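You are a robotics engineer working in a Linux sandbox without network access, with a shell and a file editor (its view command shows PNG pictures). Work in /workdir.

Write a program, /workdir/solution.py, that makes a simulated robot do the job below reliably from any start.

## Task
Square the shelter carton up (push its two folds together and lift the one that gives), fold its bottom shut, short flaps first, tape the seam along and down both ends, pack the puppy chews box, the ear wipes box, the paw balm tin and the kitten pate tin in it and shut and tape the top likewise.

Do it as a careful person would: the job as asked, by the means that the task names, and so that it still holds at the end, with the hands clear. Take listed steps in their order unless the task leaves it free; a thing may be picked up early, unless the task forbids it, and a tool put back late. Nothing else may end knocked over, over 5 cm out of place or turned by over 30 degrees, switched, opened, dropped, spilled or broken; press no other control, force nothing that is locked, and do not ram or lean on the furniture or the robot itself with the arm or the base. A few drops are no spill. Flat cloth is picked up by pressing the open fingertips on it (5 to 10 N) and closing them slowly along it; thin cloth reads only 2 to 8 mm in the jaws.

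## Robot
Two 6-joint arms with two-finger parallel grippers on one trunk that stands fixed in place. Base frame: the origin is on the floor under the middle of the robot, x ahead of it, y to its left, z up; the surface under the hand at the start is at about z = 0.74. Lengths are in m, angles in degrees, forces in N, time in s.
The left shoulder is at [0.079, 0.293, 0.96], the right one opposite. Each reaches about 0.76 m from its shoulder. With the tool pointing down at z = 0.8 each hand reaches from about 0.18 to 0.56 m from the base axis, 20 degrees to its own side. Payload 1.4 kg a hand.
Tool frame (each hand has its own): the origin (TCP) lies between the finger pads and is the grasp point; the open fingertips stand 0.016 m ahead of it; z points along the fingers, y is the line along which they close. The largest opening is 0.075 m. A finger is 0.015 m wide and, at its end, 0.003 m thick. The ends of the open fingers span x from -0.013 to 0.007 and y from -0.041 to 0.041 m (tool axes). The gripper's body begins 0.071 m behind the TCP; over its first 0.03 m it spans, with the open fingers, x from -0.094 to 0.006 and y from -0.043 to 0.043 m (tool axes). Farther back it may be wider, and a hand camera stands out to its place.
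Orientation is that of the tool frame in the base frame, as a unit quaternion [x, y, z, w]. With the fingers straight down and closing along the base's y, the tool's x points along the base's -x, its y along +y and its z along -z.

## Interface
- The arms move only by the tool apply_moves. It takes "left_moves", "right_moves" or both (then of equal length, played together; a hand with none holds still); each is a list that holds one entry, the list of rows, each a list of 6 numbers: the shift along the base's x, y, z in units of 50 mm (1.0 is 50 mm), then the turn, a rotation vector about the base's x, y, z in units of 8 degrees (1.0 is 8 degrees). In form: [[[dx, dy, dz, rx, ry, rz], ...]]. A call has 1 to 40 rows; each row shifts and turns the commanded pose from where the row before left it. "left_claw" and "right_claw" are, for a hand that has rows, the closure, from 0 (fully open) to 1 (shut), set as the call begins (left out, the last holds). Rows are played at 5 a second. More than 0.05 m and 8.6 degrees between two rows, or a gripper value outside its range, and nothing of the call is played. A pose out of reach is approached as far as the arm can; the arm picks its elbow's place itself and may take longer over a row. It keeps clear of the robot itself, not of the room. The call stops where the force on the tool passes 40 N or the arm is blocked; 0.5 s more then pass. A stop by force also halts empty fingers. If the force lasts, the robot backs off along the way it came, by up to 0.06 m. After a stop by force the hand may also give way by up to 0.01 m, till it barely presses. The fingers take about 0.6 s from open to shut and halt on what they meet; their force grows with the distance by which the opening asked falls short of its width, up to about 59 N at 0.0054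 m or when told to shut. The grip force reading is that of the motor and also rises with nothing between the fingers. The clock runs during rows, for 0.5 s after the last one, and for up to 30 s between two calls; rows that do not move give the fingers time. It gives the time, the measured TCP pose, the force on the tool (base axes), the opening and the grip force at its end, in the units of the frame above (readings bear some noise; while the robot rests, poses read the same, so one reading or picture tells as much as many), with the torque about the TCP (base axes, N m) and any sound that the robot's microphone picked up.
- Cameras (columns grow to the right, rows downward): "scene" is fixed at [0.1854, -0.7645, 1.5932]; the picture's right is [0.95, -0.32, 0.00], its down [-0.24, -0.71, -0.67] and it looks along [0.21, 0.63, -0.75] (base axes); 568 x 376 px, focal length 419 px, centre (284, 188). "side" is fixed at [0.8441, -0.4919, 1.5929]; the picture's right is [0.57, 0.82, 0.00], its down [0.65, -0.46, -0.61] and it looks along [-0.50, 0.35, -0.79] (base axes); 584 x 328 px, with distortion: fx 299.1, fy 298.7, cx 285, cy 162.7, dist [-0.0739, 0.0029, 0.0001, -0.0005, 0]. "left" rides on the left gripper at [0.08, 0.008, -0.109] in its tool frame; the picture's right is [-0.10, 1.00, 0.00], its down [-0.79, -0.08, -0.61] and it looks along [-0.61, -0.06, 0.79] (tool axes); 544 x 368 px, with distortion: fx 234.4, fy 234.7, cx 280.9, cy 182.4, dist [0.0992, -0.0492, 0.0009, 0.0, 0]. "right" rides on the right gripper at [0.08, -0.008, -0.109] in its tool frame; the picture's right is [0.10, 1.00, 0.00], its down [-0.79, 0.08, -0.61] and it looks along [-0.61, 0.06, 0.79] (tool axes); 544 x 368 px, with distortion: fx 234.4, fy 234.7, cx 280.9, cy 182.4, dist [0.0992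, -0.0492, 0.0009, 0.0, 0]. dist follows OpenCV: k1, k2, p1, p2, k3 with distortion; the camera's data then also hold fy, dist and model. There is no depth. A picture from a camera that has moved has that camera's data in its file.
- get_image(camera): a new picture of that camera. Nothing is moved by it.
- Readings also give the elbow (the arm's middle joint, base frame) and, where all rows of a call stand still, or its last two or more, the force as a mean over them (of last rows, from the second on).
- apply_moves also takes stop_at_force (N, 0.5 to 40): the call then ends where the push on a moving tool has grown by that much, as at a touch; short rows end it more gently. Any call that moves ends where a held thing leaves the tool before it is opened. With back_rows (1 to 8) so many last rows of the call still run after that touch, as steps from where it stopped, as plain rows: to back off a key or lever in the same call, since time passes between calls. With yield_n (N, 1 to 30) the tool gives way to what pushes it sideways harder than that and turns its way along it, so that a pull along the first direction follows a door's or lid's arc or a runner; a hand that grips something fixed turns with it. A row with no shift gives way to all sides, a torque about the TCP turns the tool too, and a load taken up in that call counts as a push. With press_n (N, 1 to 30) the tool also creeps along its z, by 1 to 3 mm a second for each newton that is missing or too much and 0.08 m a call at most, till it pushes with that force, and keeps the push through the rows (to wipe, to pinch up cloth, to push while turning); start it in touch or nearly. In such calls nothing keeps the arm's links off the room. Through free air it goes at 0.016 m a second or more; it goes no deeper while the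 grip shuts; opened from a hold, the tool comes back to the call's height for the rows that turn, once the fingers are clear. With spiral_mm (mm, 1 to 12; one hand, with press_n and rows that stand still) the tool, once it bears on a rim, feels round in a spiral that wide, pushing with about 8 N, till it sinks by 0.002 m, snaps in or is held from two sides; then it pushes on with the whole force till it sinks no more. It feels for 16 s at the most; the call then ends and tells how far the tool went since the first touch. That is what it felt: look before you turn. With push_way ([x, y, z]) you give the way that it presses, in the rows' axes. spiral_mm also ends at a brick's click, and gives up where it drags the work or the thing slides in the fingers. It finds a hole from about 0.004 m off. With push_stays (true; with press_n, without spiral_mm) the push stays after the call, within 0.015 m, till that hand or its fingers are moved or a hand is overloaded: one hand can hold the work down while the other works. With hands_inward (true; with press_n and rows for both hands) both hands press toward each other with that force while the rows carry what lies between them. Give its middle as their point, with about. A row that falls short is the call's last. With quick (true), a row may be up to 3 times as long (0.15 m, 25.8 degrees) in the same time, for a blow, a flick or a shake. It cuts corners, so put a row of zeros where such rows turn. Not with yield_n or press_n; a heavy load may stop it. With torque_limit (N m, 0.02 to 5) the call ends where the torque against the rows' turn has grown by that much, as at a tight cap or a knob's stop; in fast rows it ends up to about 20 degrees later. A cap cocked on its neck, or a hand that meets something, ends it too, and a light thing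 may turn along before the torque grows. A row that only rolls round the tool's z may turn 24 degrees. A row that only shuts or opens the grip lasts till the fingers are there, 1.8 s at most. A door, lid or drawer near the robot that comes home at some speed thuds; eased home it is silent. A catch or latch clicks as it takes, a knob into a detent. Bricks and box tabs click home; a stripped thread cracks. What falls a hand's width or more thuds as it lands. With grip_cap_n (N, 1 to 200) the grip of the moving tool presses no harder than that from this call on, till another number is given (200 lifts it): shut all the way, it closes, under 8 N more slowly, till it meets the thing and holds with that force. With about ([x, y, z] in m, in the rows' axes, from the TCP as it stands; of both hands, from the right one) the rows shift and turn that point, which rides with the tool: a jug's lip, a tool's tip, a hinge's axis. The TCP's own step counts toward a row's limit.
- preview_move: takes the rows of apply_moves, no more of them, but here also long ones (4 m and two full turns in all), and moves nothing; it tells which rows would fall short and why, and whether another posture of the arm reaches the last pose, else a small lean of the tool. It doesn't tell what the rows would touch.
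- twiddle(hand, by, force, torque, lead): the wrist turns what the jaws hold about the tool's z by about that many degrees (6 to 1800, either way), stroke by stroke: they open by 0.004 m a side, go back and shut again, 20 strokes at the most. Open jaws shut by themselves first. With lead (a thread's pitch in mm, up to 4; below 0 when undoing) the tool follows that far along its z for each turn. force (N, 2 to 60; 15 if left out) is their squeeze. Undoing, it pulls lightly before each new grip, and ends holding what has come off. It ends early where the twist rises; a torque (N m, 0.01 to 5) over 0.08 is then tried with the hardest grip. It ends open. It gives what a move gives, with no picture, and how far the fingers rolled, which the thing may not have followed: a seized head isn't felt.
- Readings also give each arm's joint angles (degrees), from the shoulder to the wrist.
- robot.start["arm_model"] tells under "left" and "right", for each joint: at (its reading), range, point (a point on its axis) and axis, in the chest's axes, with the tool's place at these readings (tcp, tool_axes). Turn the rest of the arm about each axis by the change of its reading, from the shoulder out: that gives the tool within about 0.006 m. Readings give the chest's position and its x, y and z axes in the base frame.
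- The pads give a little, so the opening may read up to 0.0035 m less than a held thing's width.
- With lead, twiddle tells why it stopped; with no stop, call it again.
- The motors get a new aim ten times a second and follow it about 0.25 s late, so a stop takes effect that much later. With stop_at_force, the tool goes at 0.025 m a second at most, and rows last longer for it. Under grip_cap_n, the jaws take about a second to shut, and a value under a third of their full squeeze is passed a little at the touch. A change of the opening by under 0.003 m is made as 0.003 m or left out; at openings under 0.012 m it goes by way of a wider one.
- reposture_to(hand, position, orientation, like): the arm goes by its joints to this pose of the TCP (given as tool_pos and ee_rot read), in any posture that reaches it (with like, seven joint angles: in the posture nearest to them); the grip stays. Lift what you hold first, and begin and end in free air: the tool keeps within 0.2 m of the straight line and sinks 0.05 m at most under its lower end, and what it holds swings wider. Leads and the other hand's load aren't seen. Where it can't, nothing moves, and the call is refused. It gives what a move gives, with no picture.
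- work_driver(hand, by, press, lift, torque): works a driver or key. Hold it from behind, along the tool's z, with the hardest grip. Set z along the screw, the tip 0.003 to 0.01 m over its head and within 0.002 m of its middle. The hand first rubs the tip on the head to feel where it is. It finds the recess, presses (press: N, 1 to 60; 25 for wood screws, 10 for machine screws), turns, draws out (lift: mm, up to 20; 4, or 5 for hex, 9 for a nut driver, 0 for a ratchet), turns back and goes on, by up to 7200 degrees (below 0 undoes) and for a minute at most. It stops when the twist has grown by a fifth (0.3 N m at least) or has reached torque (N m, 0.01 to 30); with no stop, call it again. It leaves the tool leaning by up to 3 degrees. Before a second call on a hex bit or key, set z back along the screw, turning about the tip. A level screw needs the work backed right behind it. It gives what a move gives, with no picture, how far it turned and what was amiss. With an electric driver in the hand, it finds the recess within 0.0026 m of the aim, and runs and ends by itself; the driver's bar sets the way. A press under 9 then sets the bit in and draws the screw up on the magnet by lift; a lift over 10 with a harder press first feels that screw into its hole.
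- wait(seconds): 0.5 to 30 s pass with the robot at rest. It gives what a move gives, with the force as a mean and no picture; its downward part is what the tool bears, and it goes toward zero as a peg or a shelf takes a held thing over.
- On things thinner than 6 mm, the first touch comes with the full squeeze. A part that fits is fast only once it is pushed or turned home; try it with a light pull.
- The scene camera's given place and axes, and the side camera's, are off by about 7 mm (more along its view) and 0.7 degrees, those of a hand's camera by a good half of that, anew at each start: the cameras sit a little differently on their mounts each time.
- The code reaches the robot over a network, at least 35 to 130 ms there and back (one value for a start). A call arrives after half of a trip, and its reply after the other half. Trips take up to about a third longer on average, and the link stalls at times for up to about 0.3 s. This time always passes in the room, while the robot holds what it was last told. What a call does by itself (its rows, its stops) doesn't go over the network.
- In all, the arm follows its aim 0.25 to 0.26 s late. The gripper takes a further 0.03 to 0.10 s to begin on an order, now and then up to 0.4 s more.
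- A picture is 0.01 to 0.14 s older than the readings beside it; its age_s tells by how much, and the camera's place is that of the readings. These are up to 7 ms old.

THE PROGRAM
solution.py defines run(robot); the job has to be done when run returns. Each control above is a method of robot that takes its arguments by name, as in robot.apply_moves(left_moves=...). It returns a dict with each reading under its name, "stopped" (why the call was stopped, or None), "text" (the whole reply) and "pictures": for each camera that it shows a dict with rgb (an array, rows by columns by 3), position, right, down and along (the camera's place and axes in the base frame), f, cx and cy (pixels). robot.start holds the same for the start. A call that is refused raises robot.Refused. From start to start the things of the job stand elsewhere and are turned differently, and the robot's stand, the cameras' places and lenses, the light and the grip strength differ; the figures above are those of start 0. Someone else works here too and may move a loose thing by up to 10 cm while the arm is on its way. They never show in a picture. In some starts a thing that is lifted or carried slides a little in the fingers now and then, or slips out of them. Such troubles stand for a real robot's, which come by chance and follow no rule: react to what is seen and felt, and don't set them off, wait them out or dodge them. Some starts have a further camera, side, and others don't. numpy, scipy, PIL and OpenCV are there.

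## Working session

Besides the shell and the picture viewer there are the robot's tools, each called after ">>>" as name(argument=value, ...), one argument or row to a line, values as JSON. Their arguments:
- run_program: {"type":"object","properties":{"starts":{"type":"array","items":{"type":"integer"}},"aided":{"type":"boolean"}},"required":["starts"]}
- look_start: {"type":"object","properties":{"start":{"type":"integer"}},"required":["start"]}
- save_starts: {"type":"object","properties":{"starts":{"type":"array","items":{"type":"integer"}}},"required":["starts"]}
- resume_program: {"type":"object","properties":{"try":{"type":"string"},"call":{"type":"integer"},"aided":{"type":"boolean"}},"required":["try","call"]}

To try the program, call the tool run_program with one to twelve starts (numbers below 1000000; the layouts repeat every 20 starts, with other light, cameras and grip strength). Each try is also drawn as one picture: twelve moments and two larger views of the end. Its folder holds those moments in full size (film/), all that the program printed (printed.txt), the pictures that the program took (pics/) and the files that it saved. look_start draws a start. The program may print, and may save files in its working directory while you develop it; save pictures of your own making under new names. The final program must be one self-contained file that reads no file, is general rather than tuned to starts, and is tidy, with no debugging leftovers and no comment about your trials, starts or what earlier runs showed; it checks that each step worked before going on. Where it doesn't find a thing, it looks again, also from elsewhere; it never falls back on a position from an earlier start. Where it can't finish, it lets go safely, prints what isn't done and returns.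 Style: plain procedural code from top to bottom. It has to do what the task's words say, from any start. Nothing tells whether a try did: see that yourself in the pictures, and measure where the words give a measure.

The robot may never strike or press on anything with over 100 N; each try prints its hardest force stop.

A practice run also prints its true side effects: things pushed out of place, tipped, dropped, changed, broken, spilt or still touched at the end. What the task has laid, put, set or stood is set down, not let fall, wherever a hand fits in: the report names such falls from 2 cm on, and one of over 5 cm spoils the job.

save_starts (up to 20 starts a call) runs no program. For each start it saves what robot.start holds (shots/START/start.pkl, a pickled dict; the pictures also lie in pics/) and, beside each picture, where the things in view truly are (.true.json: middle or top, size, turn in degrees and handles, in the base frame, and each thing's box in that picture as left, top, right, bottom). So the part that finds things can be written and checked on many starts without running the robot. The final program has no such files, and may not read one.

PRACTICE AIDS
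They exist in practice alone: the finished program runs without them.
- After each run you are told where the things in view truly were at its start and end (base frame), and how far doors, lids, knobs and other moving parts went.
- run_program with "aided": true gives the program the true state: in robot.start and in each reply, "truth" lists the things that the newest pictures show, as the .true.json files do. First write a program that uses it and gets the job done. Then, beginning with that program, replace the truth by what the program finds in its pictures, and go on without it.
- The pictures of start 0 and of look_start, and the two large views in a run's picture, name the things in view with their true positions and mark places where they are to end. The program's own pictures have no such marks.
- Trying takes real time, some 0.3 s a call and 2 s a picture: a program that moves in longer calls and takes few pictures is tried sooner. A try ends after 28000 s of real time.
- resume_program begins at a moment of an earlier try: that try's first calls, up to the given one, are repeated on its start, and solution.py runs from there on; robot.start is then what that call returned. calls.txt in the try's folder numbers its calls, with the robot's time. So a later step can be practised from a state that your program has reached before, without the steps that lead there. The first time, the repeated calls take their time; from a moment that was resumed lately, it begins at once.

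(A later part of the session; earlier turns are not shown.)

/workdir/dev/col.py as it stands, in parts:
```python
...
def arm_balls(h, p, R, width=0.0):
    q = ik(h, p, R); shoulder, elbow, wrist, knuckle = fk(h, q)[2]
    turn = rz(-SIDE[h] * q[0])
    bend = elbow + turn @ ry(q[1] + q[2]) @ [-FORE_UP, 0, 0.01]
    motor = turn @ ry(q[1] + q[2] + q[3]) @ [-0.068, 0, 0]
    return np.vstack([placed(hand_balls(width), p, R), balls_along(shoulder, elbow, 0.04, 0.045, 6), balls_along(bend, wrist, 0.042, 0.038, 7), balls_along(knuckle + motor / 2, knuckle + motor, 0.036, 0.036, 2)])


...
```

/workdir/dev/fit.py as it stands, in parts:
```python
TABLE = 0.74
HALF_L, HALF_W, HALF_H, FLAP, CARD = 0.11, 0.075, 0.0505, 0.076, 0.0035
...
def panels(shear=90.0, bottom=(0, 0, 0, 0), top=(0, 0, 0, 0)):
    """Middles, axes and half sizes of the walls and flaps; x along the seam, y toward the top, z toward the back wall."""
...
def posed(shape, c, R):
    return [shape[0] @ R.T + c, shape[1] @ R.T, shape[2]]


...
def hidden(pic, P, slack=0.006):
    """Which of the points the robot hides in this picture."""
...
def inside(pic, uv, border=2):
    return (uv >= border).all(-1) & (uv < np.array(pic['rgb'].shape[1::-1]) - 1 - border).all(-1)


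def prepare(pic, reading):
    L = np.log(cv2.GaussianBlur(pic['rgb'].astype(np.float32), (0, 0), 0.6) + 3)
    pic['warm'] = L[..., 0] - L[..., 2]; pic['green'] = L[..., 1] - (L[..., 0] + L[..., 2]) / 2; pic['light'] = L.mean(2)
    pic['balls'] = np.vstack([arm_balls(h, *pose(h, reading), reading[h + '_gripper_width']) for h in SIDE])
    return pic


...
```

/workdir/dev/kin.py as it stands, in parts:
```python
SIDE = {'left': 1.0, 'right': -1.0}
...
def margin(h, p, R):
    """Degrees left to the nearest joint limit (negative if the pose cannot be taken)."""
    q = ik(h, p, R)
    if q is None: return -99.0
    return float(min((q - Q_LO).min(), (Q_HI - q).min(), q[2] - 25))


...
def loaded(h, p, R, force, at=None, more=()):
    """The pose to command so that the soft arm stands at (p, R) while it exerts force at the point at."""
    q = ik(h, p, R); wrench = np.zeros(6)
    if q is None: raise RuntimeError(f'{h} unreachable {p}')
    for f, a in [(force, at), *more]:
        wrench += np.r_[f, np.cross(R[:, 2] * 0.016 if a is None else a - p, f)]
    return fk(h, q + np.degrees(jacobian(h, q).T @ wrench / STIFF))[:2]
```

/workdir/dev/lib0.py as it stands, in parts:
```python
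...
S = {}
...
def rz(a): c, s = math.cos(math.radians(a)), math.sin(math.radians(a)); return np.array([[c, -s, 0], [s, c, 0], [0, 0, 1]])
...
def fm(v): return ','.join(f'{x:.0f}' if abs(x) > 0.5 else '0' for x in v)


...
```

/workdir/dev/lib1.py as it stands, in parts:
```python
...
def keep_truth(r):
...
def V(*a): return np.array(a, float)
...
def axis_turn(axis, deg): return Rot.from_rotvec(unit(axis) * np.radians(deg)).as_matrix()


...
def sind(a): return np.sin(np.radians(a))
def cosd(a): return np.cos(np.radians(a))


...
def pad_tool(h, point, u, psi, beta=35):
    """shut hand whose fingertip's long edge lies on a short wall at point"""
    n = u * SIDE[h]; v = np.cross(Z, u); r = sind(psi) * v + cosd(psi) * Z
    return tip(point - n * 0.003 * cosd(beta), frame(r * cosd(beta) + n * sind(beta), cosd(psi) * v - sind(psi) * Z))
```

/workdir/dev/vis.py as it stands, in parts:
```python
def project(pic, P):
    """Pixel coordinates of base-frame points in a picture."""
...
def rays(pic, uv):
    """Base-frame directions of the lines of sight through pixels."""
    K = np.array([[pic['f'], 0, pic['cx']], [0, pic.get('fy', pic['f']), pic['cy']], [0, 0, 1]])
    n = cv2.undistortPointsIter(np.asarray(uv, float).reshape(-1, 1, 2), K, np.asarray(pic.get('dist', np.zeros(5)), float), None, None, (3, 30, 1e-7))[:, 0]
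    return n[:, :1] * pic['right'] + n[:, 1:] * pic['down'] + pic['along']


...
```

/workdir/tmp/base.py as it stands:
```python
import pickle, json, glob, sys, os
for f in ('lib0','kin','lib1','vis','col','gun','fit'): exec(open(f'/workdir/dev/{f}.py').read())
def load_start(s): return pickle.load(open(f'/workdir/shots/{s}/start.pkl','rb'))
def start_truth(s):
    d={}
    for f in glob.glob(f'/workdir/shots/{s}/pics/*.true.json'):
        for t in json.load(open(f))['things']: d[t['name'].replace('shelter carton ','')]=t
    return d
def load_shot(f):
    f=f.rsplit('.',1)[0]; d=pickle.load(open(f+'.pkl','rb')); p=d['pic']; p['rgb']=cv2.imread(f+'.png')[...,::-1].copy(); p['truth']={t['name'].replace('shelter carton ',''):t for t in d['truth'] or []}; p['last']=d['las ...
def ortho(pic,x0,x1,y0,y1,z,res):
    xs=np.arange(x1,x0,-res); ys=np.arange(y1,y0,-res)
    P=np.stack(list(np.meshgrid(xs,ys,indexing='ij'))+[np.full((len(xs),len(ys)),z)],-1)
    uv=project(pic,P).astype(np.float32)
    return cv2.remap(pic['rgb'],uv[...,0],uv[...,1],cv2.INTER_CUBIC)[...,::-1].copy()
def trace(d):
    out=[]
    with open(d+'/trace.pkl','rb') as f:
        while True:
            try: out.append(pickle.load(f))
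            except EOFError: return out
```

View /workdir/tmp/a.png

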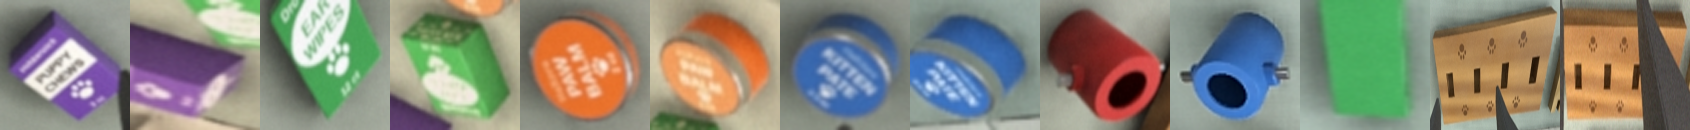

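```bash
cd /workdir && python3 - <<'P'
s=open('dev/fit.py').read()
s=s.replace("""    pic['balls'] =""","""    counts, edges = np.histogram(pic['warm'][pic['light'] > 4.2], np.arange(-0.2, 0.34, 0.01))
    pic['warm'] -= edges[np.convolve(counts, np.ones(5), 'same').argmax()] + 0.005
    pic['brown'] = 0.52
    pic['balls'] =""")
open('dev/fit.py','w').write(s)
P
cat > dev/find.py <<'E'

CELL = 0.005
GRID = np.stack(np.meshgrid(np.arange(0.0, 0.8, CELL), np.arange(-0.8, 0.6, CELL), indexing='ij'), -1)


def colour_mask(pic, name):
    w, g = pic['warm'], pic['green']
    if name == 'card': return (np.abs(w - 0.53) < 0.1) & (g > 0.02) & (g < 0.14)
    if name == 'table': return (np.abs(w) < 0.13) & (g > 0.025) & (g < 0.14) & (pic['light'] > 3.9)
    if name == 'red': return (w > 0.6) & (g < -0.22 * w)
    if name == 'amber': return (w > 0.8) & (g > 0.12 * w)
    if name == 'orange': return (w > 0.72) & (np.abs(g) < 0.12 * w)
    if name == 'purple': return (g < -0.18) & (w < 0.3 * g) & (w > 1.6 * g)
    if name == 'green': return (g > 0.24) & (w < 0.3 * g) & (w > -0.8 * g)
    return (w < -0.4) & (np.abs(g) < -0.2 * w)


def top_view(pics, z, *colours):
    """For each colour, a map of the plane at height z: the share of the pictures that show it there; and how many show the place."""
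    P = np.c_[GRID.reshape(-1, 2), np.full(GRID[..., 0].size, z)]
    seen = np.zeros(len(P), np.float32); votes = np.zeros((len(colours), len(P)), np.float32)
    for pic in pics:
        uv = project(pic, P)
        ok = inside(pic, uv) & ((P - pic['position']) @ pic['along'] > 0.05)
        ok[ok] = ~hidden(pic, P[ok]); seen += ok
        col, row = uv[ok].round().astype(int).T
        for vote, name in zip(votes, colours): vote[ok] += colour_mask(pic, name)[row, col]
    return [m.reshape(GRID.shape[:2]) for m in (*(votes / np.maximum(seen, 1)), seen)]


def best_place(evidence, half, yaws, rim=0.025):
    """Where a rectangle covers most of the evidence and its rim least: score, middle and yaw."""
    n = int((np.hypot(*half) + 1.5 * rim) / CELL) + 1
    k = np.stack(np.meshgrid(*[np.arange(-n, n + 1) * CELL] * 2, indexing='ij'), -1); best = (-np.inf,)
    for yaw in yaws:
        out = (np.abs(k @ rz(yaw)[:2, :2]) - half).max(-1)
        kernel = ((out < 0) * 1.0 - ((out >= 0) & (out < rim))) / (out < 0).sum()
        score = cv2.filter2D(evidence.astype(np.float32), -1, kernel.astype(np.float32), borderType=cv2.BORDER_CONSTANT)
        i = np.unravel_index(score.argmax(), score.shape)
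        if score[i] > best[0]: best = (float(score[i]), GRID[i], float(yaw))
    return best


def find_flat_carton(pics):
    card, seen = top_view(pics, TABLE + 0.008, 'card')
    return best_place((card - 0.3) * (seen > 0), (HALF_L + HALF_W, HALF_H + FLAP), range(-150, -29, 3))


def find_table(pics, middle):
    """The table's front edge: the direction straight into the table, and how far the edge lies along it."""
    table, card, seen = top_view(pics, TABLE, 'table', 'card')
    near = np.linalg.norm(GRID - middle, axis=2)
    ok = (seen > 0) & (near < 0.75) & (GRID[..., 1] > middle[1] - 0.25)
    on = np.clip(table + card * (near < 0.2), 0, 1)[ok] - 0.4; best = (-np.inf,)
    for yaw in range(-55, 56):
        into = rz(yaw)[:, 0]; k = ((GRID[ok] - middle) @ into[:2] + 0.3) / CELL
        total = np.bincount(np.clip(k, 0, 60).astype(int), on, 61)[1:60]
        score = np.convolve(total, np.r_[np.ones(10), -np.ones(10)], 'valid')
        if score.max() > best[0]: best = (score.max(), into, middle @ into[:2] - 0.3 + (score.argmax() + 11) * CELL)
    return best[1:]


def find_gun_roughly(pics):
    red, amber, seen = top_view(pics, TABLE + 0.045, 'red', 'amber')
    disc = lambda r: cv2.getStructuringElement(cv2.MORPH_ELLIPSE, (2 * int(r / CELL) + 1,) * 2).astype(np.float32)
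    score = cv2.filter2D(red, -1, disc(0.035)) * cv2.filter2D(amber, -1, disc(0.06))
    hub = GRID[np.unravel_index(score.argmax(), score.shape)]
    d = GRID - hub; r = np.linalg.norm(d, axis=2); weight = red * (r > 0.08) * (r < 0.2)
    back = (d * weight[..., None]).sum((0, 1))
    return hub, np.degrees(np.arctan2(-back[1], -back[0])) - 11, weight.sum()
E
sed -i "s/'gun','fit')/'gun','fit','find')/" tmp/base.py
cat > tmp/t.py <<'P'
exec(open('/workdir/tmp/base.py').read())
out=[]; lay={}
for s in range(20):
    st=load_start(s); tr=start_truth(s); S['tr']={}; S['n']=0; keep_truth(dict(truth=list(tr.values()))); c,R=S['box']; yaw=np.degrees(np.arctan2(R[1,0],R[0,0]))
    pics=[prepare(a,st) for a in st['pictures'].values()]
    sc,m,y=find_flat_carton(pics); into,e=find_table(pics,m); hub,gy,w=find_gun_roughly(pics)
    u,v=R[:2,0],R[:2,1]; L=c[:2]-.185*u; F=c[:2]+.185*u
    its={n:t for n,t in tr.items() if n.endswith((' box',' tin'))}
    print(s,f'{sc:.2f}',fm(1000*(m-c[:2])),round(y-yaw),'| c',fm(c[:2]*1000),round(yaw+90),'| tab',round(np.degrees(np.arctan2(into[1],into[0]))),round(1000*(c[:2]@into[:2]-e)),'| hub',fm(hub*1000),round(gy),'rel',fm(1000*V((hub-F)@u,(hub-F)@v)),'|',*[n.split()[1]+fm(1000*V((t['centre'][:2]-L)@u,(t['centre'][:2]-L)@v)) for n,t in its.items() if (t['centre'][:2]-L)@u>-.11])
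    lay[s]=dict(c=c,yaw=yaw,into=into,edge=e,hub=hub,gy=gy,items=its,tubes=[t['centre'] for f in glob.glob(f'shots/{s}/pics/*.true.json') for t in json.load(open(f))['things'] if t['name']=='treat tube'])
    P=np.c_[GRID.reshape(-1,2),np.full(GRID[...,0].size,.745)]; im=np.zeros((len(P),3)); n=np.zeros((len(P),1))
    for a in pics:
        uv=project(a,P); ok=inside(a,uv)&((P-a['position'])@a['along']>.05); ok[ok]=~hidden(a,P[ok]); cc,rr=uv[ok].round().astype(int).T; im[ok]+=a['rgb'][rr,cc,::-1]; n[ok]+=1
    im=(im/np.maximum(n,1)).reshape(*GRID.shape[:2],3).astype(np.uint8); px=lambda p:(int((p[1]+.8)/CELL),int(p[0]/CELL))
    t=V(-into[1],into[0]); cv2.line(im,px(into[:2]*e+t),px(into[:2]*e-t),(0,255,0)); cv2.line(im,px(into[:2]*(e+.36)+t),px(into[:2]*(e+.36)-t),(0,255,0)); cv2.line(im,px(hub),px(hub-.18*rz(gy+11)[:2,0]),(255,255,0))
    out.append(cv2.resize(im[::-1,::-1],None,fx=1.3,fy=1.3))
pickle.dump(lay,open('tmp/lay.pkl','wb'))
cv2.imwrite('tmp/a.png',np.vstack([np.hstack(out[i:i+5]) for i in range(0,20,5)]))
P
time python3 tmp/t.py
```

```text
0 0.68 -5,4 2 | c 345,-199 -23 | tab -3 165 | hub 430,-490 10 rel 49,193 | balm-68,-134 pate-90,-29
1 0.66 18,21 -1 | c 307,-186 -35 | tab -37 118 | hub 195,-510 -18 rel 145,94 | chews-60,193 pate144,213
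2 0.72 7,-5 -2 | c 348,-260 -19 | tab -2 178 | hub 380,-530 5 rel 59,120 | chews-101,-67 balm-81,-196
3 0.67 5,-8 1 | c 395,-242 -4 | tab -2 175 | hub 450,-540 9 rel 109,74 | wipes-52,113
4 0.69 1,1 1 | c 414,-291 -13 | tab -6 179 | hub 455,-565 -6 rel 72,102 | chews-66,-117
5 0.70 -5,6 2 | c 385,-251 -5 | tab -5 190 | hub 415,-560 -8 rel 120,57 | chews-92,-80 balm-83,155
6 0.63 7,-3 -3 | c 298,-187 -3 | tab -2 158 | hub 370,-420 8 rel 44,84 | chews-50,-72
7 0.66 2,3 -3 | c 508,-213 -6 | tab -3 133 | hub 580,-475 0 rel 68,101 | chews-97,-61 pate-75,47
8 0.69 1,-8 -1 | c 334,-217 1 | tab 1 190 | hub 375,-470 25 rel 69,35 | chews-93,-130 balm-84,-18 pate-76,78
9 0.70 -5,-4 0 | c 480,-136 -18 | tab 5 160 | hub 570,-445 9 rel 80,182 | balm-75,-187
10 0.70 -1,1 0 | c 396,-231 9 | tab -1 171 | hub 460,-480 19 rel 71,26 | chews-105,37 pate-17,191
11 0.72 3,-2 1 | c 422,-218 -1 | tab -2 156 | hub 490,-470 8 rel 66,74 | chews-72,-40 pate-73,90
12 0.68 -2,4 2 | c 472,-224 -8 | tab -4 148 | hub 555,-505 -3 rel 82,122 | chews-47,-107 pate-61,123
13 0.67 10,1 -1 | c 410,-211 4 | tab 4 180 | hub 505,-510 9 rel 120,74 | chews-60,-41
14 0.66 0,9 -1 | c 410,-179 10 | tab 6 124 | hub 565,-405 18 rel 64,113 | chews-74,81
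15 0.69 3,7 1 | c 412,-222 2 | tab 0 192 | hub 435,-465 20 rel 59,14 | balm-77,96 pate-59,-11
16 0.70 -11,-2 -1 | c 446,-198 19 | tab 5 166 | hub 540,-455 7 rel 88,4 | pate-64,198
17 0.71 -3,-4 1 | c 478,-126 5 | tab 5 194 | hub 570,-425 10 rel 121,66 | chews-66,-13 balm-48,150
18 0.70 -2,-2 0 | c 427,-233 -36 | tab -2 167 | hub 500,-535 6 rel 15,237 | wipes15,-234 balm-67,-88 pate-66,-294
19 0.72 -1,7 1 | c 341,-292 8 | tab 1 161 | hub 415,-515 -4 rel 46,43 | pate-84,163
real	0m16.821s
user	0m29.081s
sys	0m1.580s
```

View /workdir/tmp/a.png

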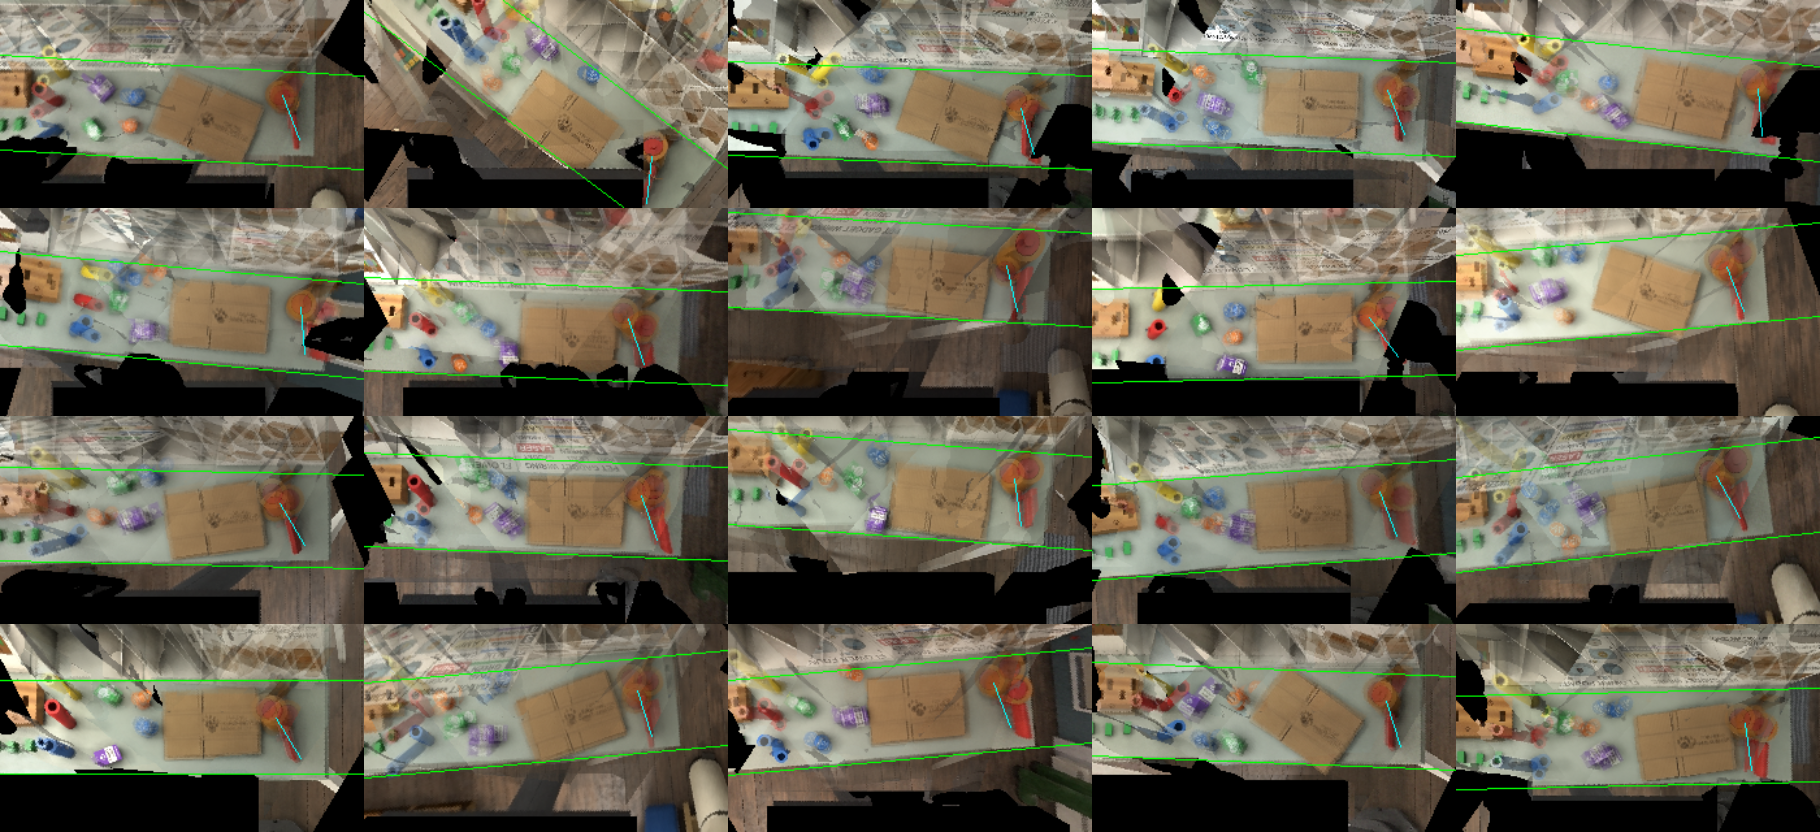

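```bash
cd /workdir
cat > tmp/plan.py <<'P'
exec(open('/workdir/tmp/base.py').read())
import itertools
HB={w:hand_balls(w) for w in (0,0.022,0.03,0.075)}
hand_balls=lambda w: HB[w]
def gaps(B,boxes):
    d=np.abs(np.einsum('bkj,nbj->nbk',boxes[1],B[:,None,:3]-boxes[0]))-boxes[2]
    return float((np.linalg.norm(np.maximum(d,0),axis=2)+np.minimum(d.max(2),0)-B[:,None,3]).min())
def world(edge):
    return [np.array([(.045,0,.868),(-.045,0,1.3),(edge+.5,0,.7),(edge+.46,0,.8)]),np.array([np.eye(3)]*4),np.array([(.115,.45,.025),(.03,.03,.42),(.5,1,.04),(.1,1,.22)])]
def ev(h,p,R,W,shape=None,F=None,w=0):
    m=margin(h,p,R)
    if m<0: return m,-99,-99
    if F is not None: m=min(m,margin(h,*loaded(h,p,R,F)))
    B=arm_balls(h,p,R,w); B=B[np.linalg.norm(B[:,:3]-[.07,.3*SIDE[h],.96],axis=1)>.04]
    return m,1000*gaps(B,W),1000*gaps(B[np.linalg.norm(B[:,:3]-p,axis=1)>.035+w/3],shape) if shape else 99
def sc(r): r=np.min(r,0); return min(r[0]/10,r[1]/20,r[2]/8)
def box_R(psi,a):
    u=rz(psi)@V(0,-1,0); return axis_turn(-u,a)@np.c_[u,np.cross(Z,u),Z]
WORK=[(0.14,V(.34,-.19,0),32),(0.24,V(.40,-.17,0),38),(0.375,V(.49,-.15,0),40)]
P
cat > tmp/t.py <<'P'
exec(open('/workdir/tmp/plan.py').read())
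a=load_shot('runs/049_start13/s029_scene.png'); b=load_shot('runs/048_start13/s025_side.png')
n=np.cross(*rays(b,np.array([[1158-876,183],[1300-876,462]])/1.5))
for d in rays(a,np.array([[420,110],[560,197]])/1.5): print('board top',a['position']+d*((b['position']-a['position'])@n)/(d@n))
def pad(h,c,psi,phi,beta,gam):
    u=rz(psi)@V(0,-1,0); p,R=pad_tool(h,c-SIDE[h]*.1135*u,u,phi,beta); return p,R@rz(gam)
for edge,c0,pw in WORK:
  W=world(edge)
  for psi in (0,20,pw):
    for h in SIDE:
      u=rz(psi)@V(0,-1,0); best={}
      for beta,phi,k,g0 in itertools.product((32,42,55),range(90,165,10),(1,.75,.5),(0,180)):
        r=[]
        for a in (0,90,45):
            c=c0+Z*(.74+.1265*sind(a)+.0785*cosd(a)+.02*(a==45))
            r.append(ev(h,*pad(h,c,psi,phi+k*a,beta,g0-SIDE[h]*(1-k)*(a-45)/sind(beta)),W,posed(panels(),c,box_R(psi,a)),7*SIDE[h]*u))
            if sc(r)<0: break
        best[k]=max(best.get(k,(-99,)),(round(sc(r),1),beta,phi,g0,fm(np.min(r,0))))
      print(c0[0],psi,h[0],' | '.join(' '.join(map(str,v)) for v in best.values()))
P
time python3 tmp/t.py
```

```text
board top [0.6299 0.1696 0.9992]
board top [ 0.6644 -0.2476  1.0088]
0.34 0 l -0.2 55 110 0 1,-4,20 | 0.9 55 120 0 14,17,15 | 1.3 55 140 0 37,31,11
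0.34 0 r -0.3 55 110 180 13,-6,20 | 0.6 55 120 0 6,17,15 | 1.3 55 130 0 14,29,11
0.34 20 l 0.7 55 130 0 17,13,20 | 0.8 55 130 0 18,17,15 | 1.1 55 140 0 12,21,11
0.34 20 r -0.2 32 160 0 36,-3,8 | -0.3 32 160 0 37,6,-3 | -0.0 42 160 0 25,3,0
0.34 32 l -0.6 55 130 0 30,-12,20 | -0.5 55 130 0 33,-11,15 | -0.4 55 150 0 35,-8,11
0.34 32 r -0.1 55 120 180 1,-1,20 | -0.1 42 110 180 19,-2,22 | -0.0 55 140 180 2,-1,30
0.4 0 l 0.7 55 120 0 20,13,20 | 1.7 55 130 0 32,34,15 | 1.3 55 160 0 29,32,11
0.4 0 r -0.6 55 100 0 3,-12,20 | 0.8 42 120 0 10,30,6 | 1.3 55 130 0 15,29,11
0.4 20 l 2.0 55 130 0 22,40,20 | 1.9 55 140 0 20,51,15 | 1.3 55 150 0 13,57,11
0.4 20 r -0.0 55 160 0 0,11,20 | -0.3 32 160 0 35,45,-3 | -0.0 42 160 0 24,40,0
0.4 38 l 1.0 32 160 180 22,25,8 | 0.6 42 130 0 6,15,6 | 0.5 55 130 0 5,15,11
0.4 38 r -0.1 32 150 0 21,-3,8 | -0.3 32 150 0 23,11,-3 | -0.0 42 150 0 5,1,0
0.49 0 l 0.2 55 110 0 6,5,20 | 1.7 55 130 0 18,34,15 | 1.3 55 150 0 28,49,11
0.49 0 r -0.1 32 100 0 1,-1,8 | 0.5 42 110 0 12,10,6 | 0.8 55 120 0 16,16,11
0.49 20 l 2.5 55 130 0 29,60,20 | 1.9 55 160 0 19,58,15 | 1.3 55 160 0 17,65,11
0.49 20 r -0.1 55 110 180 10,-2,20 | -0.2 55 160 180 -2,42,25 | -0.0 55 110 180 10,-1,30
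0.49 40 l 1.7 42 160 180 19,61,14 | 1.6 55 120 0 16,42,15 | 1.3 55 120 0 17,41,11
0.49 40 r -0.2 32 100 180 3,-5,8 | -0.1 42 110 0 -1,10,6 | -0.2 32 100 180 6,-3,10
real	0m3.535s
user	0m3.613s
sys	0m0.071s
```

```bash
cd /workdir && ls dev tmp && wc -l dev/*.py
```

```text
dev:
col.py
e1.py
e10.py
e11.py
e12.py
e13.py
e14.py
e15.py
e16.py
e17.py
e18.py
e19.py
e2.py
e20.py
e21.py
e22.py
e23.py
e24.py
e25.py
e3.py
e4.py
e5.py
e6.py
e7.py
e8.py
e9.py
find.py
fit.py
gun.py
kin.py
lib0.py
lib1.py
sq.py
st.py
trav.py
vis.py

tmp:
a.png
b.png
base.py
c.png
cal.pkl
cal.py
cal2.py
cal3.pkl
cal3.py
cal4.py
cal5.py
crop.py
dry.py
lay.pkl
lg.sh
mont.py
plan.py
scene0.png
scene1.png
side0.png
side1.png
t.py
up.py
v.sh
   44 dev/col.py
   16 dev/e1.py
   19 dev/e10.py
   24 dev/e11.py
   22 dev/e12.py
   13 dev/e13.py
   15 dev/e14.py
   22 dev/e15.py
   23 dev/e16.py
    7 dev/e17.py
   15 dev/e18.py
   15 dev/e19.py
    9 dev/e2.py
   25 dev/e20.py
   23 dev/e21.py
   17 dev/e22.py
   17 dev/e23.py
   27 dev/e24.py
   22 dev/e25.py
   28 dev/e3.py
   25 dev/e4.py
   18 dev/e5.py
   27 dev/e6.py
   27 dev/e7.py
   17 dev/e8.py
   14 dev/e9.py
   70 dev/find.py
  126 dev/fit.py
   46 dev/gun.py
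   66 dev/kin.py
  100 dev/lib0.py
  151 dev/lib1.py
   36 dev/sq.py
   42 dev/st.py
   29 dev/trav.py
   24 dev/vis.py
 1221 total
```

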